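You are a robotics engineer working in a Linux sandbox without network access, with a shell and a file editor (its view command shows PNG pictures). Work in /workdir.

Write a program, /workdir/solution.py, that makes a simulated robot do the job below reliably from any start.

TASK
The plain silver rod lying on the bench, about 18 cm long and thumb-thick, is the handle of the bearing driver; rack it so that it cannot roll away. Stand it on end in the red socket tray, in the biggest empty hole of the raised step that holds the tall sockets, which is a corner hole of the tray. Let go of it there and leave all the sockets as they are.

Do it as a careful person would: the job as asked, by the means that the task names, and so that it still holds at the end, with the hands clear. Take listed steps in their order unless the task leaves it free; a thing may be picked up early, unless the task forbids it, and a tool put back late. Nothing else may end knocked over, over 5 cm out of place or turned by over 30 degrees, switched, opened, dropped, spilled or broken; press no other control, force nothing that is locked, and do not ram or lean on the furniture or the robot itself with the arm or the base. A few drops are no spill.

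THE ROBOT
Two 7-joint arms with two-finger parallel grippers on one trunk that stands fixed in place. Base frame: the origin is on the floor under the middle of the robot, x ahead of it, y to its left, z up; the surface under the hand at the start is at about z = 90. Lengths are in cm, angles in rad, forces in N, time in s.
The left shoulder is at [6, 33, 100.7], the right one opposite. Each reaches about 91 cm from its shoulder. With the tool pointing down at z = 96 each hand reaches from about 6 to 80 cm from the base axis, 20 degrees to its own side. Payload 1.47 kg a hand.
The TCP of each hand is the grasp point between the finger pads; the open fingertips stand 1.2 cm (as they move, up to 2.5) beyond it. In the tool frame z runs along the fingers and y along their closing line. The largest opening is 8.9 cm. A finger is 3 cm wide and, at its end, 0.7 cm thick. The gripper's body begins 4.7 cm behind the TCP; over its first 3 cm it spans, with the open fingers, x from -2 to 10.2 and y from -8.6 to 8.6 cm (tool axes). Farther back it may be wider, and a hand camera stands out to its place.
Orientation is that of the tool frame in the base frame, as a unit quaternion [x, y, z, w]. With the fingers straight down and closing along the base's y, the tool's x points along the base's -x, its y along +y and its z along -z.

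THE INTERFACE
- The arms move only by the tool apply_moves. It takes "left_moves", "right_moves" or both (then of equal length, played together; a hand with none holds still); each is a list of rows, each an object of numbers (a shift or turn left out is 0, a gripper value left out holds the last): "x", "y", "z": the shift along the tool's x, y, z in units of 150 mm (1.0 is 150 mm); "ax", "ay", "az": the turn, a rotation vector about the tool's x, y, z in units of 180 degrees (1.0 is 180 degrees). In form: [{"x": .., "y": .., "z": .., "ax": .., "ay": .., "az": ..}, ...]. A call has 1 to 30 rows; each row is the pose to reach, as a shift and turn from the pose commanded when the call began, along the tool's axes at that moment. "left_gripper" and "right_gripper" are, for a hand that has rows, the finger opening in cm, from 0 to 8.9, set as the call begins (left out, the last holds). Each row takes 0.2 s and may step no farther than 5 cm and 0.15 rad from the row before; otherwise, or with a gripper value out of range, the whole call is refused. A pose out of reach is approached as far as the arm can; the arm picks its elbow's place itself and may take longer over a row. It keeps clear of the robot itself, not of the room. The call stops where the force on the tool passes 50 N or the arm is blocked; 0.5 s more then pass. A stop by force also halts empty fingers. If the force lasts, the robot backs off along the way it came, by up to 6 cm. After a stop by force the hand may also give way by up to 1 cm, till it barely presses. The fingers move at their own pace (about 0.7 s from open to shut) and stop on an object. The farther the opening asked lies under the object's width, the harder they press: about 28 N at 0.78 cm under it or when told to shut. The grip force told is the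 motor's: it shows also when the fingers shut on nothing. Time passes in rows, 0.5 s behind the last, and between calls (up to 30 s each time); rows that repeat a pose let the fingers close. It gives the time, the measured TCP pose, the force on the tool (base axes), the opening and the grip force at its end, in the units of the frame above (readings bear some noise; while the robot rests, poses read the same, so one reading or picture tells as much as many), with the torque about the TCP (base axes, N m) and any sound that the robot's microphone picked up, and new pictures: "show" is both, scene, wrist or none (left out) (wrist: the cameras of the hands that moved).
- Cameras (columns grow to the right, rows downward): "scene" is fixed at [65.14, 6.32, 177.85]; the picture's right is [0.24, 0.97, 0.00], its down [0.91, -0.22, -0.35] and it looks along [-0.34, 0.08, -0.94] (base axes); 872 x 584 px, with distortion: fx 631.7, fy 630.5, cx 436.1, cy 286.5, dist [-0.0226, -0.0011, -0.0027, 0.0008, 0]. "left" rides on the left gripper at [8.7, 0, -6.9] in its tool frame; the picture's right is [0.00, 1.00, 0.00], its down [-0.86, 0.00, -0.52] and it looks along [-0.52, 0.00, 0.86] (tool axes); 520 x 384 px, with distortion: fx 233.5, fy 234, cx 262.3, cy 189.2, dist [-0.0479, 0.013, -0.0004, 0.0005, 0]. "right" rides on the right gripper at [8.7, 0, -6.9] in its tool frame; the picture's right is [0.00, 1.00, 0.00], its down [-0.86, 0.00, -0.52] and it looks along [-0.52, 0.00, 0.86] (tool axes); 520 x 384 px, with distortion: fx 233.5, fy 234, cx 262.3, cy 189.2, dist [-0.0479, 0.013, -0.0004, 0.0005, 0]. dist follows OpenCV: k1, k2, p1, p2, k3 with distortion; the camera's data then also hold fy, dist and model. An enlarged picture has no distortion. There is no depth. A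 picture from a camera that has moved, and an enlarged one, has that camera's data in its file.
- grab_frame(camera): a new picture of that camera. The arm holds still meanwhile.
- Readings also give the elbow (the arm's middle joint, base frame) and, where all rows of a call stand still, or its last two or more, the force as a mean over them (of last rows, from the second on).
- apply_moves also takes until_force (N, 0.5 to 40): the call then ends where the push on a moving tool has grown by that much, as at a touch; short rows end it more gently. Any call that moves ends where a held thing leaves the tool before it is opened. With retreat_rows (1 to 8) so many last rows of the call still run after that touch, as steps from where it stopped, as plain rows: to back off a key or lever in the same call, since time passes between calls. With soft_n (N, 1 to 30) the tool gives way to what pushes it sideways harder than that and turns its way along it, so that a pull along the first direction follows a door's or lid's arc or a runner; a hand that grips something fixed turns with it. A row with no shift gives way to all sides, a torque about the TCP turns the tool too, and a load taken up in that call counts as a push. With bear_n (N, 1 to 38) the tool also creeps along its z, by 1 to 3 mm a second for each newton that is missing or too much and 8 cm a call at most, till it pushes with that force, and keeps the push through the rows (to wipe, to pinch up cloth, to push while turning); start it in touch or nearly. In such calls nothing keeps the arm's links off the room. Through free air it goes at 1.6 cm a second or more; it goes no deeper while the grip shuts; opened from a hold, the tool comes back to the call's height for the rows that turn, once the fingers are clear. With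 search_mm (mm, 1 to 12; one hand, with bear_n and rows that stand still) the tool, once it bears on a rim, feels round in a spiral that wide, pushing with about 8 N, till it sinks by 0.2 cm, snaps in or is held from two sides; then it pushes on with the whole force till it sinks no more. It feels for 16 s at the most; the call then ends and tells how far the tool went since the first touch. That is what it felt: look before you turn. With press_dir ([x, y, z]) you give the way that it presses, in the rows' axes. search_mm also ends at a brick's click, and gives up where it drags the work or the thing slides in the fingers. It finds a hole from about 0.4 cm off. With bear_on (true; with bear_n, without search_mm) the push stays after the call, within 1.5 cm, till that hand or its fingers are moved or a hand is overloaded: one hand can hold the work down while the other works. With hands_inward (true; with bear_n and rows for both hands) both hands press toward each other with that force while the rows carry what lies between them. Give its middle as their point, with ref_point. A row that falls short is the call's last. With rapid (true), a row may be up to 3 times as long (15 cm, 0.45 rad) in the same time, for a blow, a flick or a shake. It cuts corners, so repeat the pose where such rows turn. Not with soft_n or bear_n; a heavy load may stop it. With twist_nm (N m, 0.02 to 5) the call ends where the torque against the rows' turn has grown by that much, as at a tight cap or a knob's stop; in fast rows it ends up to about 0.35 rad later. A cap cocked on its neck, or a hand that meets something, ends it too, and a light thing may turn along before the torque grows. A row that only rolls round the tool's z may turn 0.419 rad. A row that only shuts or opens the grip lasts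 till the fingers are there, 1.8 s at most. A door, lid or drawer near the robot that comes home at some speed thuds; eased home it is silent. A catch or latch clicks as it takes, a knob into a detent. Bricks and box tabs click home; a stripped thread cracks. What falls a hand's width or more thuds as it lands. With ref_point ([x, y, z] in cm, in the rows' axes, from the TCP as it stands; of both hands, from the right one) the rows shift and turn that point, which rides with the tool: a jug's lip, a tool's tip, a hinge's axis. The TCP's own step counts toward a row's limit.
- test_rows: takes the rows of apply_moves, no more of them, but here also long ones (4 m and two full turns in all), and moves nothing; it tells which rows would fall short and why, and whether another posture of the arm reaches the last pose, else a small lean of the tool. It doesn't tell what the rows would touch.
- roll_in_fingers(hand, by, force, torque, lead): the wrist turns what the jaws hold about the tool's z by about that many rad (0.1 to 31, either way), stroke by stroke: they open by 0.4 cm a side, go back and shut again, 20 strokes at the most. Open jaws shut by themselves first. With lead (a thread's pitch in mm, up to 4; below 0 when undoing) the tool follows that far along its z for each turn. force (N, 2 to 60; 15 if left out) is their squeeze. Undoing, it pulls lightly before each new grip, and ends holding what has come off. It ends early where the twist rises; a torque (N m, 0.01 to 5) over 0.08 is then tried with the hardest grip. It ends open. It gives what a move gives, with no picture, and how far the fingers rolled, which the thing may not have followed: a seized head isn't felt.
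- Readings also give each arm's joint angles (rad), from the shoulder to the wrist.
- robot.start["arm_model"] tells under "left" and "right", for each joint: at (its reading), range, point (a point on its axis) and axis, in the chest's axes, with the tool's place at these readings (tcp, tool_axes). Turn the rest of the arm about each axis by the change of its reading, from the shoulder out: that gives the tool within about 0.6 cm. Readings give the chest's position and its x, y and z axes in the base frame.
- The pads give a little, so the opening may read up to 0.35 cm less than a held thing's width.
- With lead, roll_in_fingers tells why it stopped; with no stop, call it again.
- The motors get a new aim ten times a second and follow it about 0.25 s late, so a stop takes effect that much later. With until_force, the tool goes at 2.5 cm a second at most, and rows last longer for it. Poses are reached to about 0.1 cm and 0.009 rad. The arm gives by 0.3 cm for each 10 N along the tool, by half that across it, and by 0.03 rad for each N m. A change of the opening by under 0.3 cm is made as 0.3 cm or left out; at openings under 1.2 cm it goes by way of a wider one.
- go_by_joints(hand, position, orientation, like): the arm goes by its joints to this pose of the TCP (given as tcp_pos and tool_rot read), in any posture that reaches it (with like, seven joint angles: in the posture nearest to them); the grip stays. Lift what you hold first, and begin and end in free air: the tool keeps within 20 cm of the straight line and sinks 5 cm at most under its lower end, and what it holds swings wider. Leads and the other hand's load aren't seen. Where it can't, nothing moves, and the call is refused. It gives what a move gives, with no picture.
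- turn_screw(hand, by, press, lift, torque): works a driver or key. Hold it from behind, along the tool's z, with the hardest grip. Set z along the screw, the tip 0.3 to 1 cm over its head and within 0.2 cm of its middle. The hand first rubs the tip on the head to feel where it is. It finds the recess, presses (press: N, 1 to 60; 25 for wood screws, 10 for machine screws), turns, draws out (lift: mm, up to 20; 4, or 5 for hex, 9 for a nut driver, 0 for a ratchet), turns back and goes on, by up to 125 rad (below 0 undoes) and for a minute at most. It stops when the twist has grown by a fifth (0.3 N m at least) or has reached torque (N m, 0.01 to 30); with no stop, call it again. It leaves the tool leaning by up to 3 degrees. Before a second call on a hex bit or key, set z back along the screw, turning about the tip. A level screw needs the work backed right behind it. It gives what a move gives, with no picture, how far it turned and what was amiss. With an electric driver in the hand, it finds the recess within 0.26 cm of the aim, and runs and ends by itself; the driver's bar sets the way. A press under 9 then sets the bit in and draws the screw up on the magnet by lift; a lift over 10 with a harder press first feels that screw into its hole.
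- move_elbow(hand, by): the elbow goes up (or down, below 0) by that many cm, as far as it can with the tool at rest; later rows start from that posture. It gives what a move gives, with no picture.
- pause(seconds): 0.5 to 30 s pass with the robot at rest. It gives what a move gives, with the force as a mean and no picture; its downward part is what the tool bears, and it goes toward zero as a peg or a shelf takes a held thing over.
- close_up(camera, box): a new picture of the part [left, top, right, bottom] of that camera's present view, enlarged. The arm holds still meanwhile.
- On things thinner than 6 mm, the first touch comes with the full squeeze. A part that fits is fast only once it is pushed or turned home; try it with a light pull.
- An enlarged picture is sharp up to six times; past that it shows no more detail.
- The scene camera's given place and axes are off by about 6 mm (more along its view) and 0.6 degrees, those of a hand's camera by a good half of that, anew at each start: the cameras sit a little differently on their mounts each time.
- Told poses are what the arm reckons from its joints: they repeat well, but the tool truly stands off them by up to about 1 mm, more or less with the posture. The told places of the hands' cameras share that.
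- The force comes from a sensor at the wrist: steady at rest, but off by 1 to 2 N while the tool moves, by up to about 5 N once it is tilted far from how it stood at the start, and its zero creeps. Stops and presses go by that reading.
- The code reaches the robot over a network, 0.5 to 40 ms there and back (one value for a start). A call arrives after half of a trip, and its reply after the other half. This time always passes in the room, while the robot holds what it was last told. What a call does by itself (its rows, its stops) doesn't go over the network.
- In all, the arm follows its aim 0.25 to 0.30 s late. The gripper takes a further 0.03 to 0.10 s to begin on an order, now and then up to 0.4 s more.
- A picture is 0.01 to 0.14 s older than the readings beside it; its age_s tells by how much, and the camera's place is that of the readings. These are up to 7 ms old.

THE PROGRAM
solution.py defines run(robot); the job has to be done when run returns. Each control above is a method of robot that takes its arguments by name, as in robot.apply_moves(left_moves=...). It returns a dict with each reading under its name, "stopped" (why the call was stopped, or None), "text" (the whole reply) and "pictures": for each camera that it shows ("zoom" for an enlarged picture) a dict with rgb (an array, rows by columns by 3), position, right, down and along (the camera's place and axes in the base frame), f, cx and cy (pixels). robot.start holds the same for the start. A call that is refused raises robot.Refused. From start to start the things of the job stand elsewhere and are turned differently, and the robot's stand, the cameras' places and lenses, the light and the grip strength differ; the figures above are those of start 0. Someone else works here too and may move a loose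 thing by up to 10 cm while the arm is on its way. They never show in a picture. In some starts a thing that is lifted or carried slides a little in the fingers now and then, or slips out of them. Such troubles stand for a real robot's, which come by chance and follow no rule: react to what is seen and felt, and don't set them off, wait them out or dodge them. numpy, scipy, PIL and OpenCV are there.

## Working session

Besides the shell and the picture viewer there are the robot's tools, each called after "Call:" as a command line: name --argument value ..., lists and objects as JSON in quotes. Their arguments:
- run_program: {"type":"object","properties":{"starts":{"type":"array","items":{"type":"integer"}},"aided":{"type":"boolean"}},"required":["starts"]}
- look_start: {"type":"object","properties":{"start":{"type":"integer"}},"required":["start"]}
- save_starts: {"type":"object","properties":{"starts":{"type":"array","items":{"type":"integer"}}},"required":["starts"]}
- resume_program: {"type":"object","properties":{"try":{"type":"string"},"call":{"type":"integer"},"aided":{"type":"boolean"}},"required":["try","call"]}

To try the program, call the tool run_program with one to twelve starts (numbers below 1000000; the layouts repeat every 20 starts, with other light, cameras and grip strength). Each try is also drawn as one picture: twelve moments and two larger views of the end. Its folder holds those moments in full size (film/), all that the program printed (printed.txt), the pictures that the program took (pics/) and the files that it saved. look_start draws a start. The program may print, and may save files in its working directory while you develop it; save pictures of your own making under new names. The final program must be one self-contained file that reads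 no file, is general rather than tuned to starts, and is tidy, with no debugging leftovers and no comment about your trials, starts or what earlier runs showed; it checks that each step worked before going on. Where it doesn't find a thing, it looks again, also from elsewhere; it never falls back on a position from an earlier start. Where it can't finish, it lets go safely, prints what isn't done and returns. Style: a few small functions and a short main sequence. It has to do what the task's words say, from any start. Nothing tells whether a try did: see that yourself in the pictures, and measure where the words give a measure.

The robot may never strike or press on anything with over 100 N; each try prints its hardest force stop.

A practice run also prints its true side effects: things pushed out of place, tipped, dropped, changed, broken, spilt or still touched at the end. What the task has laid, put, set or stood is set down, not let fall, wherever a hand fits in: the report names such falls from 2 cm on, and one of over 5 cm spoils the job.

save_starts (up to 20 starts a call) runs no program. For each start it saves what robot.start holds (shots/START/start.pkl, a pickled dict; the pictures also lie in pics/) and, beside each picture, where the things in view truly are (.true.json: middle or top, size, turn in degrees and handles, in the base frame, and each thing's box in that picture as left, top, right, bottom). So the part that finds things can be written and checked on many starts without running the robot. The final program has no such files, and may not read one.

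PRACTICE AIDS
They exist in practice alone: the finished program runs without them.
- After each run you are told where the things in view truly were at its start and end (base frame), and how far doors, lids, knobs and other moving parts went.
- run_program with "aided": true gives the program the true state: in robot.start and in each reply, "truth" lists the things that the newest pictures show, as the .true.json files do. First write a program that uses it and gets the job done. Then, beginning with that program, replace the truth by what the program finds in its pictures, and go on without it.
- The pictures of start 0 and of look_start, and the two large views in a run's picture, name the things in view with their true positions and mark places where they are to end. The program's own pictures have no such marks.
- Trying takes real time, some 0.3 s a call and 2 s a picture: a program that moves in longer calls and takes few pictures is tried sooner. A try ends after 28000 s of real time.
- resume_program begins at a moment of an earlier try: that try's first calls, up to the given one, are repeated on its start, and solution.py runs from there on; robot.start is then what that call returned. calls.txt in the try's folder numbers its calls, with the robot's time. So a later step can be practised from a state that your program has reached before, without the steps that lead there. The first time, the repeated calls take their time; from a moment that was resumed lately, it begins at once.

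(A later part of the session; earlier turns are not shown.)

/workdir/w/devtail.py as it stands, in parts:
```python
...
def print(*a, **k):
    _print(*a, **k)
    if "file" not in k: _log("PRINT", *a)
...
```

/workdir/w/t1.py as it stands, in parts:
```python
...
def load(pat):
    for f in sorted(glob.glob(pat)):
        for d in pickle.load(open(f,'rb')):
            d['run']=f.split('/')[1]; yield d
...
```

```bash
cd /workdir; cat w/main.py
```

```text
"""Stands the silver driver handle on end in the big corner hole of the red socket tray.

Lengths are in cm, and a pose is a 4x4 matrix in the base frame.
Rod frame: origin in its middle, x toward the thin spigot. The flat end is its foot.
Tray frame: origin in the mouth of the goal hole, x along the raised step, y toward the low step.
Hand frame: origin at the TCP, x toward the camera's side, z back along the fingers.
A stance is a hand's [x, y, z, yaw, pitch]; at pitch 0 the fingers point straight down.
"""
from contextlib import suppress
from itertools import product

import cv2
import numpy as np
from scipy.spatial.transform import Rotation

BENCH = 90.0
OPEN = 5.5
ATTEMPTS = 40
UPRIGHT = np.pi / 2
UP = np.array([0.0, 0, 1])
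RAISE = np.array([0.0, 0, 1, 0, 0])
HAND_TO_TOOL = np.diag([1.0, -1, -1, 1])
CELL = 0.3  # pixel size of the plan views in which things are searched

ROD_PROFILE = np.array([[-9.2, 1.19], [5.5, 1.19], [7.34, 0.845], [7.34, 0.47], [9.2, 0.47]])  # x, radius
TRAY_HEIGHT = 3.8
HOLE_DEPTH = 3.5
TRAY_HOLES = np.array([  # the empty ones: x, y, z, radius
    [0, 0, 0, 1.82], [3.82, 0, 0, 1.76], [7.48, -0.05, 0, 1.64], [10.8, -0.2, 0, 1.42],
    [-0.99, 3.87, -2.15, 0.88], [20.75, 3.46, -2.2, 1.48], [24.2, 3.27, -2.2, 1.7],
    [27.98, 3.19, -2.2, 1.79], [31.99, 2.94, -2.2, 1.87]])
TRAY_EDGES = np.array([
    [[-1.5, -2.42, 0], [11, -2.42, 0]], [[-2.06, -2, 0], [-2.06, 2, 0]],
    [[-2.08, 2.8, -2.25], [-2.08, 5.2, -2.25]], [[-1.5, 5.8, -3.35], [33, 5.8, -3.35]],
    [[34.1, 1, -2.3], [34.1, 5, -2.3]]])


class Setback(Exception):
    """A step did not work, so the job has to be begun again."""


# ---------------------------------------------------------------- geometry

def pose(position=(0, 0, 0), yaw=0.0, pitch=0.0):
    out = np.eye(4)
    out[:3, :3] = Rotation.from_euler("ZY", [yaw, -pitch]).as_matrix()
    out[:3, 3] = position
    return out


def heading(yaw):
    return np.array([np.cos(yaw), np.sin(yaw), 0.0])


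def unwrap(angle, near):
    return near + (angle - near + np.pi) % (2 * np.pi) - np.pi


def foot(rod):
    return rod[:3, 3] + ROD_PROFILE[0, 0] * rod[:3, 0]


def both_ways(rod):
    return rod, rod @ pose(yaw=np.pi)


def lying(thing, height=ROD_PROFILE[0, 1]):
    """The pose made level, at that height over the bench."""
    return pose([*thing[:2, 3], BENCH + height], np.arctan2(thing[1, 0], thing[0, 0]))


def seat_at(along, short, lean):
    """The rod's pose in a hand that leans toward the spigot, its TCP that far along the rod and short of its axis."""
    return np.linalg.inv(pose([along, 0, short], pitch=-np.radians(lean)))


def stance_for(held, place, yaw, rise):
    """The stance that has the foot of a rod (held: its pose in the hand) at place, its axis rising by rise."""
    pitch = rise - np.arctan2(held[2, 0], held[0, 0])
    return np.r_[place - foot(pose(yaw=yaw, pitch=pitch) @ held), yaw, pitch]


# ---------------------------------------------------------------- seeing

def blur(image, sigma):
    return cv2.GaussianBlur(image, (0, 0), sigma)


class View:
    """An undistorted picture with its projection, its colour maps and its edges, coarse to fine."""

    def __init__(self, reply):
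        [picture] = reply["pictures"].values()
        fx, fy, distortion = picture["f"], picture.get("fy", picture["f"]), picture.get("dist", [0] * 5)
        lens = np.array([[fx, 0, picture["cx"]], [0, fy, picture["cy"]], [0, 0, 1]])
        self.size = picture["rgb"].shape[1::-1]
        maps = cv2.initUndistortRectifyMap(lens, np.array(distortion, float), None, lens, self.size, cv2.CV_32FC1)
        self.rgb = np.float32(cv2.remap(picture["rgb"], *maps, cv2.INTER_LINEAR, borderMode=cv2.BORDER_REPLICATE))
        self.eye = np.array(picture["position"], float)
        axes = np.array([picture["right"], picture["down"], picture["along"]])
        self.projection = lens @ np.c_[axes, -axes @ self.eye]
        r, g, b = cv2.split(blur(self.rgb, 1.0))
        self.red = np.clip((r - np.maximum(g, 0.8 * b) - np.maximum(g - b, 0)) / (r + 20) * 6 - 0.6, 0, 1)
        self.blue = np.clip((b - np.maximum(r, g)) / (b + 20) * 6 - 0.6, 0, 1)
        self.edges = [self.edge_field(sigma) for sigma in (3.0, 1.6, 0.9)]

    def edge_field(self, sigma):
        """Edge directions as double-angle vectors, weighted by how far they stand out from their surroundings."""
        smooth = blur(np.log(self.rgb + 25), min(sigma, 1.2))
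        gx, gy = cv2.Sobel(smooth, -1, 1, 0, scale=1 / 8), cv2.Sobel(smooth, -1, 0, 1, scale=1 / 8)
        xx, yy, xy = (gx * gx).sum(2), (gy * gy).sum(2), (gx * gy).sum(2)
        size = np.sqrt(xx + yy) + 1e-9
        field = 2 * np.dstack([yy - xx, -2 * xy]) / (size * (size + 2 * blur(size, 3.0) + 0.01))[..., None]
        return blur(field, sigma) * sigma ** 0.5 if sigma > 1 else field

    def pixels(self, poses, points):
        p = (self.projection @ poses).astype(np.float32) @ np.c_[points, np.ones(len(points))].T.astype(np.float32)
        return (p[:, :2] / np.maximum(p[:, 2:], 0.01)).transpose(1, 0, 2)

    def support(self, field, poses, strokes):
        """For each pose, how well the strokes of an outline lie along edges."""
        start, end = self.pixels(poses, strokes[:, 0]), self.pixels(poses, strokes[:, 1])
        du, dv = end - start
        seen = cv2.remap(field, *(start + end) / 2, cv2.INTER_LINEAR)
        return ((seen[..., 0] * (du * du - dv * dv) + seen[..., 1] * 2 * du * dv) / (du * du + dv * dv + 1e-6)).mean(1)


def strokes_of(lines):
    return np.concatenate([np.stack([line[:-1], line[1:]], 1) for line in lines])


def rod_outline(eye):
    """The rod's flanks and rims as seen from eye, a point in its frame."""
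    distance, facing = np.hypot(eye[1], eye[2]), np.arctan2(eye[2], eye[1])

    def surface(x, radius, angle):
        return np.stack(np.broadcast_arrays(x, radius * np.cos(facing + angle), radius * np.sin(facing + angle)), -1)

    lines = []
    for (x0, r0), (x1, r1), count in zip(ROD_PROFILE[[0, 1, 3]], ROD_PROFILE[[1, 2, 4]], (17, 5, 6)):
        grazing = np.arccos(np.clip((r0 + (r1 - r0) / (x1 - x0) * (eye[0] - x0)) / distance, -0.9, 0.9))
        lines += [surface(np.linspace(x0, x1, count), np.linspace(r0, r1, count), side * grazing) for side in (1, -1)]
    base, shoulder, tip = ROD_PROFILE[[0, 2, 4]]
    lines += [surface(*rim, np.linspace(-1.3, 1.3, count)) for rim, count in ((base, 11), (shoulder, 9), (tip, 7))]
    if eye[0] > shoulder[0] + 0.5:
        lines += [surface(*shoulder, side * np.linspace(1.7, 2.45, 4)) for side in (1, -1)]
    if eye[0] > tip[0] + 0.5:
        lines.append(surface(*tip, np.pi + np.linspace(-1.3, 1.3, 7)))
    return strokes_of(lines)


def tray_outline():
    ring = np.array([heading(angle) for angle in np.linspace(0, 2 * np.pi, 17)])
    rims = [hole[:3] + hole[3] * ring for hole in TRAY_HOLES]
    return strokes_of(rims + [np.linspace(*edge, 9) for edge in TRAY_EDGES])


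def fit(view, strokes, fields, guess, spread, count):
    """(score, pose) of an outline's best match within spread of guess: shifts along x, y, z, turns about y, z."""
    rng, spread = np.random.default_rng(0), np.array(spread)
    trials = np.r_[np.zeros((1, 5)), rng.uniform(-1, 1, (count, 5)) * spread]
    jitter = np.minimum(spread / 2, [0.3, 0.2, 0.25, 0.03, 0.02])
    for level in (0, 0, 0, 0, 1, 1, 1, 2, 2, 2, 2):
        moves = np.tile(np.eye(4), (len(trials), 1, 1))
        moves[:, :3, 3] = trials[:, :3]
        moves[:, :3, :3] = Rotation.from_rotvec(np.insert(trials[:, 3:], 0, 0, axis=1)).as_matrix()
        scores = view.support(fields[level], guess @ moves, strokes)
        best = trials[np.argsort(-scores)[:24]]
        a, b, c = best[rng.integers(0, len(best), (3, 300))]
        shake = rng.normal(size=(300, 5)) * jitter * rng.random((300, 1)) + (b - c) * rng.choice([0, 0.4], (300, 1))
        trials, jitter = np.r_[best, np.clip(a + shake, -spread, spread)], jitter * 0.8
    return scores.max(), guess @ moves[scores.argmax()]


def fit_rod(view, guess, spread, count=3000):
    return fit(view, rod_outline(np.linalg.solve(guess, np.r_[view.eye, 1])), view.edges, guess, spread, count)


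def fit_tray(view, guess, spread, count=8000):
    near_red = cv2.dilate(view.red, np.ones((7, 7)))[..., None]
    return fit(view, tray_outline(), [field * near_red for field in view.edges], guess, spread, count)


def best_of(fits):
    return max(fits, key=lambda found: found[0], default=(0, None))


def search(view, image, rate, height, angles, reach=70):
    """The best few (rating, pose) that rate gives to plan views of the bench, turned by each of the angles."""
    cells = np.array([[CELL, 0, -reach], [0, CELL, -reach], [0, 0, 0], [0, 0, 1]])
    size, found, distinct = int(2 * reach / CELL), [], []
    for angle in np.radians(angles):
        grid = pose([55, 0, BENCH + height], angle) @ cells
        rating = rate(cv2.warpPerspective(image, view.projection @ grid, (size, size),
                                          flags=cv2.INTER_LINEAR | cv2.WARP_INVERSE_MAP))
        for _ in range(3):
            _, top, _, cell = cv2.minMaxLoc(rating)
            found.append((top, pose((grid @ [*cell, 1])[:3], angle)))
            cv2.circle(rating, cell, int(6 / CELL), -9, -1)
    for top, at in sorted(found, key=lambda entry: -entry[0]):
        if len(distinct) < 3 and all(np.linalg.norm((at - other)[:3, 3]) > 7 for _, other in distinct):
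            distinct.append((top, at))
    return distinct


def rate_streak(plan):
    """High on a bright, unpainted streak as long and wide as the rod."""
    light, paint = cv2.split(plan)
    patch = cv2.blur(light, (7, 3))
    ridge = np.clip(patch - np.maximum(np.roll(patch, 7, 0), np.roll(patch, -7, 0)), -0.3, 0.5)
    ridge[cv2.erode(light, np.ones((15, 3))) == 0] = 0
    beyond = np.maximum(cv2.blur(ridge, (11, 1)), 0)
    overrun = np.roll(beyond, 40, 1) + np.roll(beyond, -40, 1)
    return cv2.blur(ridge, (57, 1)) - 0.3 * overrun - cv2.blur(paint, (57, 3))


def rate_red_box(plan):
    """High where red fills the tray's footprint and stays out of a margin round it."""
    def red_within(margin):
        size, anchor = (np.array([36, 8.2]) + 2 * margin) / CELL, (np.array([2, 2.4]) + margin) / CELL
        return cv2.boxFilter(plan, -1, size.astype(int), anchor=anchor.astype(int), normalize=False,
                             borderType=cv2.BORDER_CONSTANT)
    return 2.5 * red_within(0) - 1.5 * red_within(2)


def find_tray(robot, camera):
    view = View(robot.grab_frame(camera=camera))
    spots = search(view, view.red - 0.1, rate_red_box, TRAY_HEIGHT - 1.3, range(0, 360, 4))
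    score, tray = best_of(fit_tray(view, lying(spot, TRAY_HEIGHT), [3, 2.5, 2, 0.01, 0.09], 16000) for _, spot in spots)
    return lying(tray, TRAY_HEIGHT) if score > 0.25 else None


def find_rod(robot, camera):
    view, fits = View(robot.grab_frame(camera=camera)), []
    maps = np.dstack([np.log(blur(view.rgb, 0.8).min(2) + 20), view.red + view.blue])
    for streak, spot in search(view, maps, rate_streak, 1.5, range(0, 180, 3)):
        if streak > 0.3:
            corners = view.pixels(spot[None], [[x, y, 0] for x in (-13, 13) for y in (-6, 6)])[:, 0]
            box = np.clip([corners.min(1), corners.max(1)], 0, view.size).astype(int).ravel().tolist()
            close_up = View(robot.close_up(camera=camera, box=box))
            score, rod = best_of(fit_rod(close_up, lying(way), [3, 1, 2, 0, 0.07], 12000) for way in both_ways(spot))
            fits.append((score + streak, lying(rod)))
    score, rod = best_of(fits)
    return rod if score > 0.79 else None


# ---------------------------------------------------------------- moving

class Arm:
    def __init__(self, robot, side, readings):
        self.robot, self.side, self.readings = robot, side, readings
        self.sign = 1 if side == "left" else -1
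        self.shoulder = np.array([6.0, 33.0 * self.sign, 100.7])
        self.seat = None  # the rod's pose in the hand as it was taken
        self.held = None  # and as it was last seen

    def read(self, name):
        return np.array(self.readings[f"{self.side}_{name}"])

    def bearing(self, point):
        return np.arctan2(point[1] - self.shoulder[1], point[0] - self.shoulder[0])

    def hand(self):
        tool = pose(self.read("tcp_pos"))
        tool[:3, :3] = Rotation.from_quat(self.read("tool_rot")).as_matrix()
        return tool @ HAND_TO_TOOL

    def rod(self):
        return self.hand() @ self.held

    def stance(self):
        """The present stance, its yaw counted the way the wrist is wound."""
        hand, (twist, bend, roll) = self.hand(), self.read("joint angles")[4:]
        wound = self.bearing(hand[:3, 3]) + self.sign * (roll + twist * np.cos(bend))
        yaw, pitch = np.arctan2(-hand[0, 1], hand[1, 1]), np.arctan2(hand[2, 0], hand[2, 2])
        return np.r_[hand[:3, 3], unwrap(yaw, wound), pitch]

    def path(self, stances, step, turn):
        path = [self.stance()]
        for stance in stances:
            change = stance - path[-1]
            count = int(max(np.linalg.norm(change[:3]) / step, np.linalg.norm(change[3:]) / turn)) + 1
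            path += list(np.linspace(path[-1], stance, count + 1)[1:])
        return path[1:]

    def moves(self, path):
        back, turn, rows = np.linalg.inv(self.hand() @ HAND_TO_TOOL), np.zeros(3), []
        for stance in path:
            move = back @ pose(stance[:3], *stance[3:]) @ HAND_TO_TOOL
            short = Rotation.from_matrix(move[:3, :3]).as_rotvec()
            long = short * (1 - 2 * np.pi / (np.linalg.norm(short) + 1e-9))
            turn = short if np.linalg.norm(short - turn) <= np.linalg.norm(long - turn) else long
            rows.append(dict(zip(("x", "y", "z", "ax", "ay", "az"), np.r_[move[:3, 3] / 15, turn / np.pi].tolist())))
        return {f"{self.side}_moves": rows}

    def reaches(self, *stances):
        return "fall short" not in self.robot.test_rows(**self.moves(self.path(stances, 20, 0.6)))["text"]

    def go(self, *stances, step=4.0, touch=None):
        """Moves through the stances. With touch (N) it stops at a contact and tells so; other stops are setbacks."""
        path, guard = self.path(stances, step, 0.125), {"until_force": touch} if touch else {}
        for first in range(0, len(path), 24):
            part = path[first:first + 24]
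            self.readings.update(self.robot.apply_moves(**self.moves(part), **guard))
            if self.readings["stopped"] and touch:
                return True
            if self.readings["stopped"] or np.abs(self.hand() - pose(part[-1][:3], *part[-1][3:])).max() > 0.9:
                raise Setback(self.readings["stopped"] or "the hand fell short of its aim")
        return False

    def grip(self, width):
        order = {f"{self.side}_moves": [{"x": 0}], f"{self.side}_gripper": width}
        self.readings.update(self.robot.apply_moves(**order))

    def holds(self):
        """Whether the fingers are shut on something, once they have come to rest."""
        for _ in range(4):
            self.readings.update(self.robot.pause(seconds=0.5))
            if self.read("gripper_force") > 10:
                break
        return 0.6 < self.read("gripper_width") < 2.9

    def look(self):
        return View(self.robot.grab_frame(camera=self.side))

    def drawn_back(self, stance, height):
        """The stance raised by height, and drawn toward the shoulder so that it stays in reach."""
        return stance + np.r_[height * (UP - 0.5 * heading(self.bearing(stance))), 0, 0]

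    def park(self):
        place, here = np.array([32.0, 45.0 * self.sign, 120.0]), self.stance()
        if np.linalg.norm(here[:3] - place) > 2:
            self.grip(OPEN)
            self.go(self.drawn_back(here, np.clip(BENCH + 22 - here[2], 0, 12)), np.r_[place, self.bearing(place), 0])


# ---------------------------------------------------------------- the job

def locate(robot, arms, find, name):
    """Looks for a thing with the scene camera and, failing that, with each hand's camera from above."""
    found = find(robot, "scene")
    for arm in arms:
        if found is None:
            arm.go(np.array([45, 18 * arm.sign, 122, 0, 0.7]))
            found = find(robot, arm.side)
            arm.park()
    if found is None:
        raise Setback(f"the {name} is not to be seen")
    return found


def free_spot(tray):
    """A place over the open bench, off the tray's near corner."""
    return (tray @ [-14, 14, 0, 1])[:3]


def approach(arm, tray):
    """The hand's yaw at the tray: off the arm's own line, on which the wrist would twist into its stops."""
    yaw = arm.bearing(tray[:3, 3])
    return yaw + 0.22 * np.sign(heading(yaw + np.pi / 2) @ tray[:3, 0])


def lookout(arm, tray):
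    """Where the upright rod's foot waits, clear of the tray, so that the camera sees the hole past the fingers."""
    yaw = approach(arm, tray)
    aside = heading(yaw + np.pi / 2)
    return tray[:3, 3] + UP - 10 * heading(yaw) - 9.5 * np.sign(aside @ tray[:3, 0]) * aside


def standing_spot(arm, tray):
    return lookout(arm, tray) - 8 * tray[:3, 0]


def tipping(arm, held, tray):
    """Stances that tip the rod almost upright, its foot low over the free bench off the tray's end."""
    yaw = approach(arm, tray)
    places = np.linspace(free_spot(tray) - 10 * heading(yaw), standing_spot(arm, tray), 4, endpoint=False)
    return [stance_for(held, place, yaw, rise) for place, rise in zip(places, np.radians([15, 34, 53, 72]))]


def fetching(grip, goal):
    """Stances that lift the rod and bring it to goal; it is swung round only there, where there is room."""
    return grip + 4 * RAISE, np.r_[goal[:3], np.clip(grip[3], goal[3] - 2.6, goal[3] + 2.6), goal[4]], goal


def gripping(arm, rod, near=None):
    """The stance that has the lying rod in the hand's seat, wound as little as may be from the yaw near."""
    yaw = unwrap(np.arctan2(rod[1, 0], rod[0, 0]), arm.bearing(rod[:3, 3]) if near is None else near)
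    return stance_for(arm.seat, foot(lying(rod)), yaw, 0)


def overlooking(arm, grip):
    """Stances that bring the hand down to where its camera has the whole rod in view."""
    over = grip + [0, 0, 8, 0, 0.3]
    return arm.drawn_back(over, 8), over


def choose_arm(arms, rod, tray, along, leans):
    """The arm that reaches a grip that far along the rod, with the first of the leans (degrees) that will do."""
    nearest_first = sorted(arms, key=lambda arm: np.linalg.norm(arm.shoulder - rod[:3, 3]))
    for spare, lean, arm in product((2, 0), leans, nearest_first):
        arm.seat = seat_at(along, 1.75, lean)
        grip = gripping(arm, rod)
        beyond = grip + np.r_[4 * UP + spare * heading(arm.bearing(grip)), 0, 0]
        if arm.reaches(*overlooking(arm, grip), beyond, grip, *fetching(grip, tipping(arm, arm.seat, tray)[0])):
            return arm
    raise Setback("the rod is out of reach")


def close_in(arm, rod):
    """Brings the open fingers just over the rod; gives the grip's stance if the rod is there, spigot ahead."""
    grip = gripping(arm, rod)
    arm.go(*overlooking(arm, grip))
    _, rod = fit_rod(arm.look(), rod, [3, 3, 0.7, 0, 0.12], 12000)
    arm.go(gripping(arm, rod, grip[3]) + 3.5 * RAISE, step=0.95, touch=6)
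    view = arm.look()
    (score, rod), (reverse, _) = (fit_rod(view, lying(way), [1.5, 1, 0.9, 0.02, 0.06], 6000) for way in both_ways(rod))
    return gripping(arm, rod, grip[3]) if score > max(0.44, reverse) else None


def follow_rod(arm, play):
    """Looks where the rod sits in the hand: within play of where it was, unless it clearly has slid."""
    if not arm.holds():
        raise Setback("the rod is not in the hand")
    view, seat = arm.look(), arm.hand() @ arm.seat
    score, rod = fit_rod(view, arm.rod(), play * np.array([1, 0.3, 0.8, 0.08, 0.012]))
    other, moved = best_of(fit_rod(view, seat @ pose([-slide, 0, 0]), [1.2, 0.15, 0.8 + 0.3 * abs(slide), 0.35, 0.006])
                           for slide in range(-2, 9, 2))
    arm.held = np.linalg.solve(arm.hand(), moved if other > score + 0.08 else rod)
    return view


def check_seat(arm):
    view = follow_rod(arm, 0.5)
    if np.linalg.norm(foot(arm.held) - foot(arm.seat)) > 2:
        raise Setback("the rod sits badly in the fingers")
    return view


def measure_seat(arm):
    _, rod = fit_rod(arm.look(), arm.hand() @ arm.seat, [1.3, 0.9, 0.9, 0.05, 0.012], 8000)
    arm.seat = arm.held = np.linalg.solve(arm.hand(), rod)


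def take(arm, grip):
    arm.go(grip, step=0.5, touch=6)
    if arm.stance()[2] > grip[2] + 0.6:
        raise Setback("something is under the fingers")
    arm.grip(0)


def pick(arms, rod, tray):
    """Takes the rod by its middle and gives the arm that holds it. The hand leans toward the spigot, on its
    camera's side, so that it stays off the bench once the rod is tipped upright."""
    for guess in both_ways(rod):
        arm = choose_arm(arms, guess, tray, 1, (15, 7, -5, -20))
        grip = close_in(arm, guess)
        if grip is not None:
            break
        arm.park()
    else:
        raise Setback("the rod is no longer where it was seen")
    take(arm, grip)
    measure_seat(arm)
    check_seat(arm)
    return arm


def pull_clear(arms, rod, tray):
    """Takes a rod that is hemmed in by its end nearer the free spot, and draws it out lengthwise."""
    outward = free_spot(tray) - rod[:3, 3]

    def end_first(rod):
        return min(both_ways(lying(rod)), key=lambda way: way[:3, 0] @ outward)

    arm = choose_arm(arms, end_first(rod), tray, -6, (-5, -20))
    grip = gripping(arm, end_first(rod))
    arm.go(*overlooking(arm, grip))
    view = arm.look()
    score, rod = best_of(fit_rod(view, lying(way, 3), [3, 3, 2.5, 0.35, 0.12], 16000) for way in both_ways(rod))
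    if score < 0.35:
        raise Setback("the rod is not made out from close by")
    grip = gripping(arm, end_first(rod), grip[3])
    arm.go(grip + 5 * RAISE)
    take(arm, grip)
    if arm.holds():
        pull = np.r_[max(outward @ heading(grip[3]), -12) * heading(grip[3]), 0, 0]
        arm.go(grip + RAISE, grip + RAISE + pull, grip + pull, step=0.5, touch=10)


def upright_at(arm, place, tray):
    """The stance that holds the rod upright with its foot at place."""
    stance = stance_for(arm.held, place, approach(arm, tray), UPRIGHT)
    if not np.radians(50) < stance[4] < np.radians(88):
        raise Setback("the rod cannot be stood up from this grip")
    return stance


def bring_upright(arm, tray):
    way = tipping(arm, arm.held, tray)
    arm.go(*fetching(arm.stance(), way[0]), step=2)
    upright = upright_at(arm, standing_spot(arm, tray), tray)
    arm.go(*way[1:], step=2)
    arm.go(upright, step=0.95, touch=8)


def let_go(arm, rod, spread):
    """Opens the hand and draws it back; gives the rod as it stays standing, within spread of where it is expected."""
    here = arm.stance()
    arm.grip(OPEN)
    arm.go(here + np.r_[4 * UP - 9 * heading(here[3]), 0, 0], step=2)
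    score, rod = fit_rod(arm.look(), rod, spread, 8000)
    if score < 0.36:
        raise Setback("the rod is not seen standing")
    return rod


def take_anew(arm, tray):
    """Stands a rod that has slid in the fingers on its foot, lets go and takes it by its middle again."""
    if arm.holds():
        follow_rod(arm, 0.5)
        leaning = arm.rod()[2, 0] < np.cos(0.12)
        plumb = upright_at(arm, foot(arm.rod()) + 0.3 * UP, tray) if leaning else arm.stance()
        arm.go(plumb, plumb - 8 * RAISE, step=0.5, touch=6)
    yaw = approach(arm, tray)
    rod = let_go(arm, pose([*arm.rod()[:2, 3], BENCH - ROD_PROFILE[0, 0]], yaw, UPRIGHT), [0.4, 3, 3, 0, 0])
    arm.seat = seat_at(1, 1, 15)
    grip = stance_for(arm.seat, foot(rod), yaw, UPRIGHT)
    arm.go(grip - np.r_[6 * heading(yaw), 0, 0], step=2)
    take(arm, grip)
    if not arm.holds():
        raise Setback("the rod is not in the hand")
    measure_seat(arm)


def lift_foot(arm, tray):
    """The stance straight above the present one in which the foot clears the tray's raised step."""
    return arm.stance() + max(tray[2, 3] + 1 - foot(arm.rod())[2], 0) * RAISE


def lower_into_hole(arm, tray):
    """Feels the way over the hole, corrects by sight and lowers the rod; tells if it stands on the hole's floor."""
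    arm.go(upright_at(arm, tray[:3, 3] + UP, tray), step=0.95, touch=4)
    _, tray = fit_tray(follow_rod(arm, 0.15), tray, [0.5, 0.5, 0.4, 0.01, 0.015], 2000)
    if foot(arm.rod())[2] < tray[2, 3] + 0.2:
        return False
    above = upright_at(arm, tray[:3, 3] + UP, tray)
    touched = arm.go(above, above - 6.5 * RAISE, step=0.5, touch=5)
    follow_rod(arm, 0.15)
    rod = np.linalg.solve(tray, arm.rod())
    x, y, z = foot(rod)
    return touched and np.hypot(x, y) < 1.2 and abs(z + HOLE_DEPTH) < 0.9 and rod[2, 0] > np.cos(0.1)


def insert(arm, tray):
    """Measures rod and hole in one picture, so that the camera's own error drops out, and puts the rod in."""
    for _ in range(12):
        try:
            check_seat(arm)
            arm.go(lift_foot(arm, tray), upright_at(arm, lookout(arm, tray), tray), step=2)
            view = check_seat(arm)
            score, seen = best_of([fit_tray(view, tray, [3.2, 3.2, 0.8, 0.02, 0.06]),
                                   fit_tray(view, tray, [11, 11, 0.8, 0.02, 0.5], 20000)])
            if score < 0.25:
                break
            tray = seen
            if np.linalg.norm(foot(arm.rod()) - lookout(arm, tray)) < 2 and lower_into_hole(arm, tray):
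                return
        except Setback as reason:
            print(f"Taking the rod anew: {reason}.")
            take_anew(arm, tray)
    raise Setback("the way into the hole is not found")


def lay_down(arm, tray):
    """Lays the rod on the free spot beside the tray, if the hand still has it."""
    with suppress(Setback):
        follow_rod(arm, 0.5)
        way = tipping(arm, arm.held, tray)
        level = stance_for(arm.held, foot(pose(way[0][:3], *way[0][3:]) @ arm.held), way[0][3], 0.06)
        way_back = [stance for stance in way[::-1] if stance[4] < arm.stance()[4] + 0.3]
        arm.go(lift_foot(arm, tray), *way_back, level, step=2)
    if arm.holds():
        arm.go(arm.stance() - 12 * RAISE, step=1, touch=6)


def rack_rod(robot, arms):
    tray = locate(robot, arms, find_tray, "red tray")
    rod = locate(robot, arms, find_rod, "rod")
    try:
        arm = pick(arms, rod, tray)
    except Setback:
        clear_hands(robot, arms)
        if np.linalg.norm(locate(robot, arms, find_rod, "rod")[:2, 3] - rod[:2, 3]) < 2.5:
            pull_clear(arms, rod, tray)
        raise
    try:
        bring_upright(arm, tray)
        insert(arm, tray)
    except (Setback, robot.Refused):
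        lay_down(arm, tray)
        raise
    let_go(arm, arm.rod(), [0.6, 0.8, 0.8, 0.1, 0.08])


def clear_hands(robot, arms):
    for arm in sorted(arms, key=lambda arm: arm.stance()[2]):
        with suppress(Setback, robot.Refused):
            arm.park()


def run(robot):
    readings = dict(robot.start)
    arms = [Arm(robot, side, readings) for side in ("left", "right")]
    clear_hands(robot, arms)
    for _ in range(ATTEMPTS):
        try:
            rack_rod(robot, arms)
            print("Done: the rod stands in the corner hole of the red tray.")
            return
        except (Setback, robot.Refused) as reason:
            print(f"Setback: {reason}.")
        finally:
            clear_hands(robot, arms)
    print("Not done: the rod has not been stood in the red tray.")
```

```bash
cd /workdir; cat w/devtail.py; cat w/brief.sh; ls runs/033_start31002 runs/033_start31002/pics | head -80; cat w/mont.py
```

```text
# ======== development wrapper
import pickle, sys, time
_LOG = open("log.txt", "w"); _DATA = []; _S = {"t": 0, "rod": None, "hole": None}
def _log(*a): print("%6.1f" % _S["t"], *a, file=_LOG, flush=True)
def _thing(r, name):
    for t in r.get("truth") or []:
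        if name in t["name"]: return t
class _Proxy:
    def __init__(s, robot): s.r = robot; s.start = robot.start; s.Refused = robot.Refused; s.n = 0
    def __getattr__(s, name):
        def call(**kw):
            r = getattr(s.r, name)(**kw); s.n += 1; _S["t"] = r.get("t", _S["t"]); _S["n"] = s.n
            _S["rod"] = _thing(r, "handle") or _S["rod"]; _S["hole"] = _thing(r, "hole") or _S["hole"]
            side = "left" if "left_moves" in kw else "right"
            if name == "apply_moves":
                _log("#%d" % s.n, side, len(kw[side + "_moves"]), {k: v for k, v in kw.items() if "moves" not in k}, r[side + "_tcp_pos"], "F", r[side + "_contact_force"], "q", np.round(r[side + "_joint angles"][4:], 1), "w", r[side + "_gripper_width"], r[side + "_gripper_force"], (r["stopped"] or "")[:70], _S["rod"] and _S["rod"]["centre"] or "", "SOUND " + r["text"][-150:] if "thud" in r["text"] else "")
            elif name == "test_rows": _log("#%d" % s.n, "test", side, r["text"][:150])
            elif name in ("grab_frame", "close_up"):
                _log("#%d" % s.n, name, kw, _S["rod"] and (_S["rod"]["centre"], _S["rod"]["yaw"], _S["rod"]["tilt"]) or "")
                _DATA.append(dict(n=s.n, call=name, cam=kw["camera"], pictures=r["pictures"], rod=_thing(r, "handle"), hole=_thing(r, "hole"), fits=[], where=[sys._getframe(k).f_code.co_name for k in (1, 2, 3)]))
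            return r
        return call
_fit = fit
def fit(view, strokes, fields, guess, spread, count):
    score, P = _fit(view, strokes, fields, guess, spread, count)
    kind = sys._getframe(1).f_code.co_name
    _DATA[-1]["fits"].append((kind, guess, np.array(spread), count, score, P))
    if not (kind == "fit_rod" and spread[0] == 1.2):
        _log("      ", kind, "%.2f" % score, np.round(P[:3, 3], 2), "yaw %.1f rise %.1f" % (np.degrees(np.arctan2(P[1, 0], P[0, 0])), np.degrees(np.arcsin(P[2, 0]))), "moved", np.round(np.linalg.solve(guess, P)[:3, 3], 2))
    return score, P
_follow = follow_rod
def follow_rod(arm, play):
    v = _follow(arm, play)
    _log("       follow", " ".join("%.2f" % f[4] for f in _DATA[-1]["fits"][-6:]), "held", np.round(arm.held[:3, 3], 2), "%.1f" % np.degrees(np.arcsin(arm.held[2, 0])), "foot", np.round(foot(arm.rod()), 2), "rise %.1f" % np.degrees(np.arcsin(min(arm.rod()[2, 0], 1))))
    _DATA[-1].update(hand=arm.hand(), held=arm.held, seat=arm.seat)
    return v
_search = search
def search(*a, **k):
    out = _search(*a, **k); _log("       search", [(round(t, 2), np.round(p[:2, 3]).tolist()) for t, p in out]); return out
_print = print
def print(*a, **k):
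    _print(*a, **k)
    if "file" not in k: _log("PRINT", *a)
_run = run
def run(robot):
    try: _run(_Proxy(robot))
    finally: pickle.dump(_DATA, open("data.pkl", "wb"))
grep -vE "test |search|close_up|fit_rod|_gripper': 5.5" $1/log.txt | sed -E "s/stopped in row ([0-9]+) \((left|right) hand\): the (force on the tool changed|held thing left)[^[]*/STOP\1 \3 /; s/grab_frame \{'camera': '([a-z]+)'\}/\1/; s/\{'until_force': ([0-9]+)\}/uf\1/; s/ w [0-9.]+ [0-9.]+ / /; s/ +/ /g; s/'(left|right)_gripper'/g/" | cut -c1-170
runs/033_start31002:
calls.txt
data.pkl
film
film.png
log.txt
pics
printed.txt
solution.py

runs/033_start31002/pics:
000_left.json
000_left.png
000_right.json
000_right.png
000_scene.json
000_scene.png
009_scene.json
009_scene.png
010_scene.json
010_scene.png
011_zoom.json
011_zoom.png
015_right.json
015_right.png
017_right.json
017_right.png
021_right.json
021_right.png
023_right.json
023_right.png
031_scene.json
031_scene.png
032_scene.json
032_scene.png
033_zoom.json
033_zoom.png
037_right.json
037_right.png
039_right.json
039_right.png
043_right.json
043_right.png
045_right.json
045_right.png
052_right.json
052_right.png
055_right.json
055_right.png
059_right.json
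059_right.png
061_right.json
061_right.png
064_right.json
064_right.png
070_right.json
070_right.png
076_right.json
076_right.png
078_right.json
078_right.png
082_right.json
082_right.png
085_right.json
085_right.png
090_right.json
090_right.png
096_right.json
096_right.png
098_right.json
098_right.png
102_right.json
102_right.png
106_right.json
106_right.png
108_right.json
108_right.png
111_right.json
111_right.png
116_right.json
import sys,cv2,numpy as np
out=sys.argv[1]; cols=int(sys.argv[2]); W=int(sys.argv[3]); ims=[]
for f in sys.argv[4:]:
    im=cv2.imread(f); h=int(W*384/520); s=min(W/im.shape[1],h/im.shape[0])
    im=cv2.resize(im,None,fx=s,fy=s,interpolation=cv2.INTER_AREA if s<1 else cv2.INTER_CUBIC)
    c=np.zeros((h,W,3),np.uint8); c[:im.shape[0],:im.shape[1]]=im[:h,:W]
    p=f.split('/'); cv2.putText(c,(p[1] if len(p)>2 else '')+' '+p[-1][:-4],(3,12),0,0.42,(0,255,255),1); ims.append(c)
while len(ims)%cols: ims.append(np.zeros_like(ims[0]))
cv2.imwrite(out,np.vstack([np.hstack(ims[i:i+cols]) for i in range(0,len(ims),cols)]))
```

```bash
cd /workdir; cat > w/tmp_a.py <<'E'
import pickle, numpy as np
D=pickle.load(open('runs/033_start31002/data.pkl','rb'))
for d in D:
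    print(d['n'], d['cam'], d['where'], 'rod', d['rod'] and (d['rod']['centre'], d['rod']['tilt']), 'hole', d['hole'] and {k:v for k,v in d['hole'].items() if k in('centre','top','yaw')})
E
python3 w/tmp_a.py | sed -n 14,40p; P=runs/033_start31002/pics; ls $P | grep png | tr '\n' ' '
```

```text
37 right ['look', 'follow_rod', 'follow_rod'] rod ([50.2, -10.1, 91.2], 18) hole {'top': [67.7, 2.3, 90.4], 'yaw': -105.0}
42 right ['look', 'follow_rod', 'follow_rod'] rod ([64.4, -19.3, 104.0], 90) hole {'top': [67.7, 2.3, 90.4], 'yaw': -105.0}
45 right ['look', 'follow_rod', 'follow_rod'] rod ([66.4, -11.7, 103.9], 90) hole {'top': [67.7, 2.3, 90.4], 'yaw': -105.0}
48 right ['look', 'follow_rod', 'follow_rod'] rod ([67.2, -1.3, 99.2], 89) hole {'top': [67.7, 2.3, 90.4], 'yaw': -105.0}
50 right ['look', 'follow_rod', 'follow_rod'] rod ([67.2, -1.3, 99.2], 89) hole {'top': [67.7, 2.3, 90.4], 'yaw': -105.0}
53 right ['look', 'follow_rod', 'follow_rod'] rod ([67.2, -1.3, 99.2], 89) hole {'top': [67.7, 2.3, 90.4], 'yaw': -105.0}
57 right ['look', 'let_go', 'take_anew'] rod ([67.1, -1.5, 99.2], 90) hole {'top': [67.7, 2.3, 90.4], 'yaw': -105.0}
62 right ['look', 'measure_seat', 'take_anew'] rod ([67.4, -1.7, 99.2], 90) hole {'top': [67.7, 2.3, 90.4], 'yaw': -105.0}
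64 right ['look', 'follow_rod', 'follow_rod'] rod ([67.4, -1.8, 99.2], 90) hole {'top': [67.7, 2.3, 90.4], 'yaw': -105.0}
67 right ['look', 'follow_rod', 'follow_rod'] rod ([67.4, -10.6, 99.3], 94) hole {'top': [67.7, 2.3, 90.4], 'yaw': -105.0}
70 right ['look', 'follow_rod', 'follow_rod'] rod ([67.4, -10.6, 99.3], 94) hole {'top': [67.7, 2.3, 90.4], 'yaw': -105.0}
74 right ['look', 'let_go', 'take_anew'] rod ([67.8, -10.2, 99.2], 90) hole {'top': [67.7, 2.3, 90.4], 'yaw': -105.0}
79 right ['look', 'measure_seat', 'take_anew'] rod ([68.0, -10.3, 99.2], 90) hole {'top': [67.7, 2.3, 90.4], 'yaw': -105.0}
81 right ['look', 'follow_rod', 'follow_rod'] rod ([68.0, -10.3, 99.2], 90) hole {'top': [67.7, 2.3, 90.4], 'yaw': -105.0}
84 right ['look', 'follow_rod', 'follow_rod'] rod ([66.9, -11.6, 104.0], 91) hole {'top': [67.7, 2.3, 90.4], 'yaw': -105.0}
87 right ['look', 'follow_rod', 'follow_rod'] rod ([68.1, 2.4, 103.8], 91) hole {'top': [67.7, 2.3, 90.4], 'yaw': -105.0}
89 right ['look', 'follow_rod', 'follow_rod'] rod ([68.1, 2.4, 103.8], 91) hole {'top': [67.7, 2.3, 90.4], 'yaw': -105.0}
92 right ['look', 'follow_rod', 'follow_rod'] rod ([68.1, 2.4, 103.8], 91) hole {'top': [67.7, 2.3, 90.4], 'yaw': -105.0}
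96 right ['look', 'let_go', 'take_anew'] rod ([68.2, 2.6, 99.6], 90) hole {'top': [67.7, 2.3, 90.4], 'yaw': -105.0}
101 right ['look', 'measure_seat', 'take_anew'] rod ([68.5, 2.4, 99.6], 90) hole {'top': [67.7, 2.3, 90.4], 'yaw': -105.0}
103 right ['look', 'follow_rod', 'follow_rod'] rod ([68.5, 2.4, 99.6], 90) hole {'top': [67.7, 2.3, 90.4], 'yaw': -105.0}
106 right ['look', 'follow_rod', 'follow_rod'] rod ([69.6, -8.7, 101.0], 100) hole {'top': [70.6, 1.2, 90.4], 'yaw': -100.0}
109 right ['look', 'follow_rod', 'follow_rod'] rod ([69.6, -8.7, 101.0], 100) hole {'top': [70.6, 1.2, 90.4], 'yaw': -100.0}
113 right ['look', 'let_go', 'take_anew'] rod ([68.1, -9.8, 92.6], 82) hole {'top': [70.6, 1.2, 90.4], 'yaw': -100.0}
122 scene ['find_tray', 'locate', 'rack_rod'] rod ([68.1, -9.8, 92.6], 82) hole {'top': [70.6, 1.2, 90.4], 'yaw': -100.0}
123 scene ['find_rod', 'locate', 'rack_rod'] rod ([68.1, -9.8, 92.6], 82) hole {'top': [70.6, 1.2, 90.4], 'yaw': -100.0}
124 scene ['find_rod', 'locate', 'rack_rod'] rod ([68.1, -9.8, 92.6], 82) hole {'top': [70.6, 1.2, 90.4], 'yaw': -100.0}
000_left.png 000_right.png 000_scene.png 009_scene.png 010_scene.png 011_zoom.png 015_right.png 017_right.png 021_right.png 023_right.png 031_scene.png 032_scene.png 033_zoom.png 037_right.png 039_right.png 043_right.png 045_right.png 052_right.png 055_right.png 059_right.png 061_right.png 064_right.png 070_right.png 076_right.png 078_right.png 082_right.png 085_right.png 090_right.png 096_right.png 098_right.png 102_right.png 106_right.png 108_right.png 111_right.png 116_right.png 122_right.png 124_right.png 127_right.png 131_right.png 135_right.png 146_scene.png 147_scene.png 148_zoom.png 151_right.png 154_right.png 157_right.png 159_right.png 166_scene.png 167_scene.png 168_zoom.png 171_right.png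 173_right.png 177_right.png 179_right.png 186_right.png 189_right.png 193_right.png 196_right.png 199_right.png 
```

```bash
cd /workdir; P=runs/033_start31002/pics; python3 w/mont.py w/m.png 3 520 $P/055_right.png $P/059_right.png $P/082_right.png $P/106_right.png $P/116_right.png $P/124_right.png $P/127_right.png $P/131_right.png $P/135_right.png
```

```text
(no output)
```

View /workdir/w/m.png

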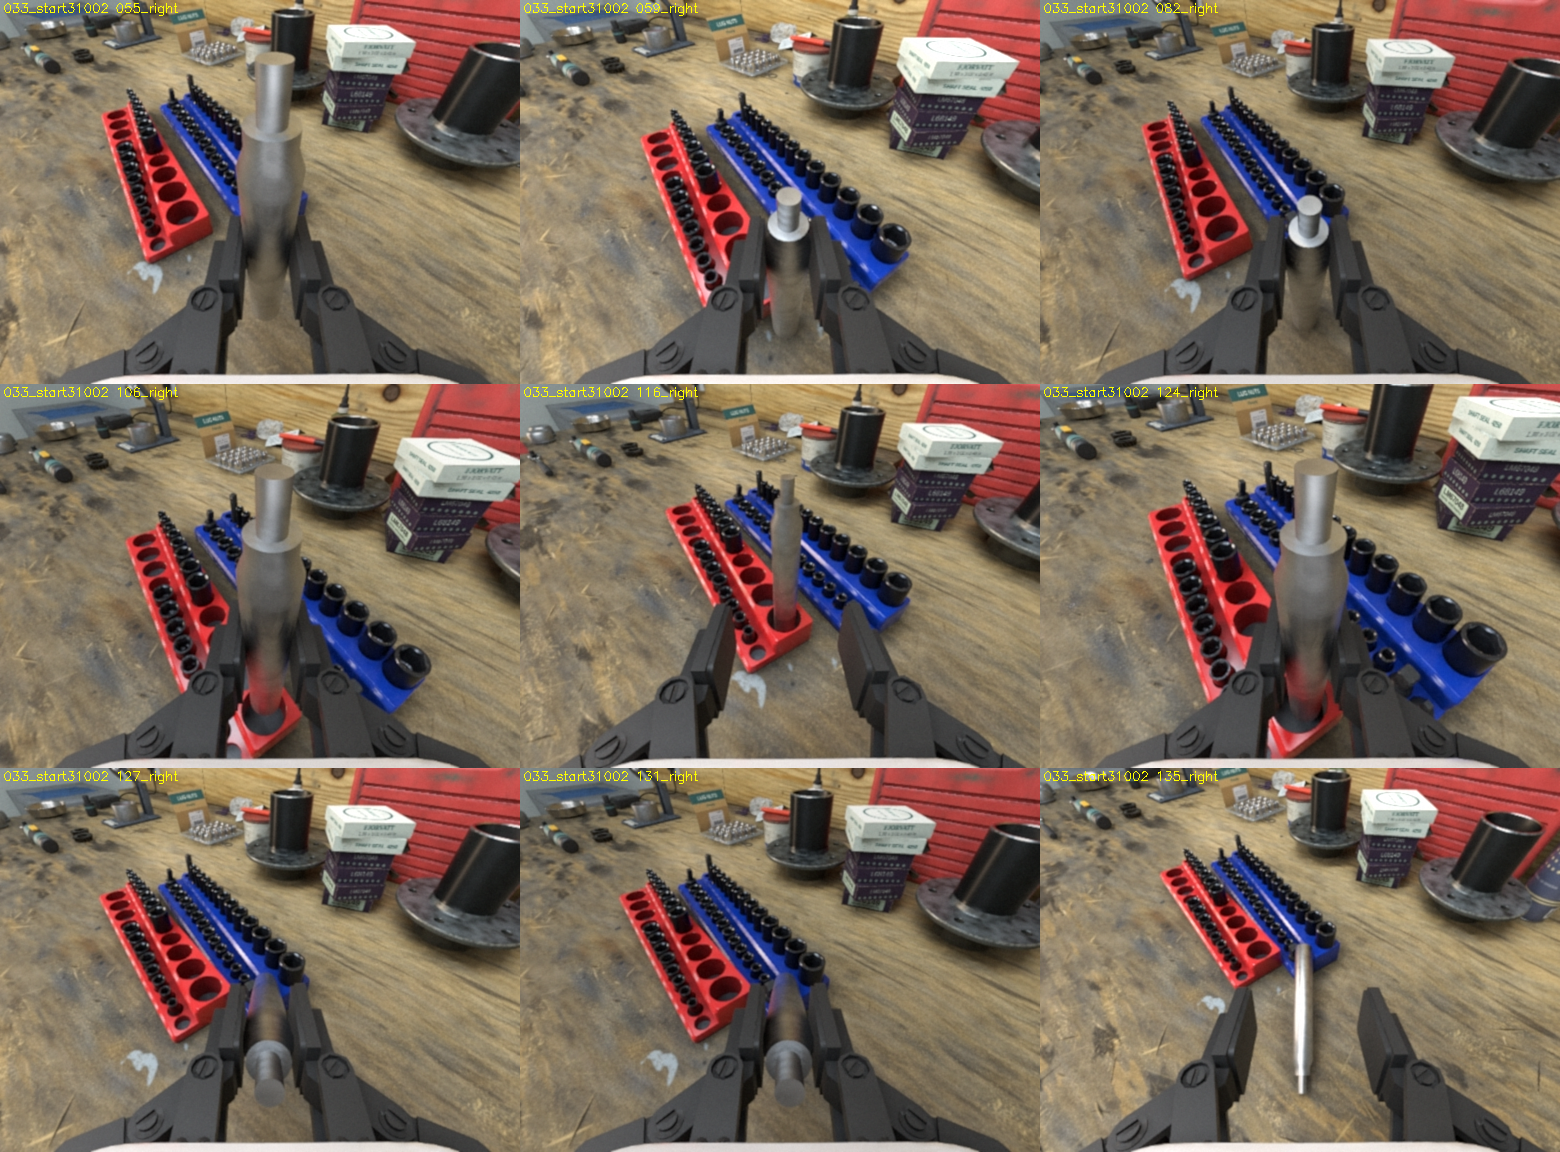

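```bash
cd /workdir; ls runs/*/data.pkl | wc -l; du -sh runs; cat > w/tmp_b.py <<'E'
import pickle, glob, numpy as np
rows=[]
for f in sorted(glob.glob('runs/*/data.pkl')):
    try: D=pickle.load(open(f,'rb'))
    except Exception as e: print(f,e); continue
    k=0
    for d in D:
        if 'held' in d and d['rod'] is not None and len(d['fits'])>=7:
            k+=1
    print(f[5:-9],len(D),k, end=' | ')
E
python3 w/tmp_b.py; python3 - <<'E'
import pickle
D=pickle.load(open('/workdir/runs/033_start31002/data.pkl','rb'))
print(D[20]['rod']); print([ (f[0],round(float(f[4]),2)) for f in D[20]['fits']])
E
```

```text
63
4.6G	runs
004_start11 9 0 | 004_start13 15 0 | 004_start16 17 0 | 004_start2 18 0 | 004_start3 11 0 | 004_start5 9 0 | 004_start7 13 0 | 004_start9 13 0 | 007_start8 10 0 | {'name': 'driver handle', 'centre': [67.4, -1.7, 99.2], 'size': [18.4, 2.4, 2.4], 'yaw': 119.0, 'tilt': 90, 'foot_top_z': [90.0, 108.4]}
[('fit_rod', 0.56)]Traceback (most recent call last):
  File "/workdir/w/tmp_b.py", line 8, in <module>
    if 'held' in d and d['rod'] is not None and len(d['fits'])>=7:
                                                    ~^^^^^^^^
KeyError: 'fits'
```

```bash
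cd /workdir; cat > w/tmp_b.py <<'E'
import pickle, glob, numpy as np
out=[]
for f in sorted(glob.glob('runs/*/data.pkl')):
    if int(f[5:8])<15: continue
    try: D=pickle.load(open(f,'rb'))
    except Exception as e: print(f,e); continue
    k=0; prev=None
    for d in D:
        if 'held' in d and d['rod'] is not None and 'fits' in d:
            rodfits=[x for x in d['fits'] if x[0]=='fit_rod']
            if len(rodfits)>=6:
                k+=1
                out.append(dict(run=f[5:-9],n=d['n'],pictures=d['pictures'],rod=d['rod'],hole=d['hole'],hand=d['hand'],held=d['held'],seat=d['seat'],fits=rodfits,where=d['where']))
    print(f[5:-9],len(D),k, end=' | ')
pickle.dump(out,open('w/follow_set.pkl','wb')); print(len(out))
E
python3 w/tmp_b.py; ls -la w/follow_set.pkl
```

```text
016_start1 67 19 | 016_start10 56 18 | 016_start12 67 22 | 018_start1 13 4 | 018_start12 21 4 | 018_start6 11 4 | 018_start8 22 4 | 022_start105 21 2 | 023_start106 148 1 | 023_start108 164 1 | 024_start106 27 6 | 025_start105 30 9 | 026_start108 22 4 | 027_start1 142 5 | 027_start12 157 7 | 027_start6 134 5 | 031_start20905 3 3 | 032_start2012 14 9 | 033_start10804 14 5 | 033_start2012 12 5 | 033_start20905 45 9 | 033_start31002 56 24 | 033_start422 32 7 | 033_start826 27 5 | 182
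-rw-r--r-- 1 agent agent 109791208 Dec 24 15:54 w/follow_set.pkl
```

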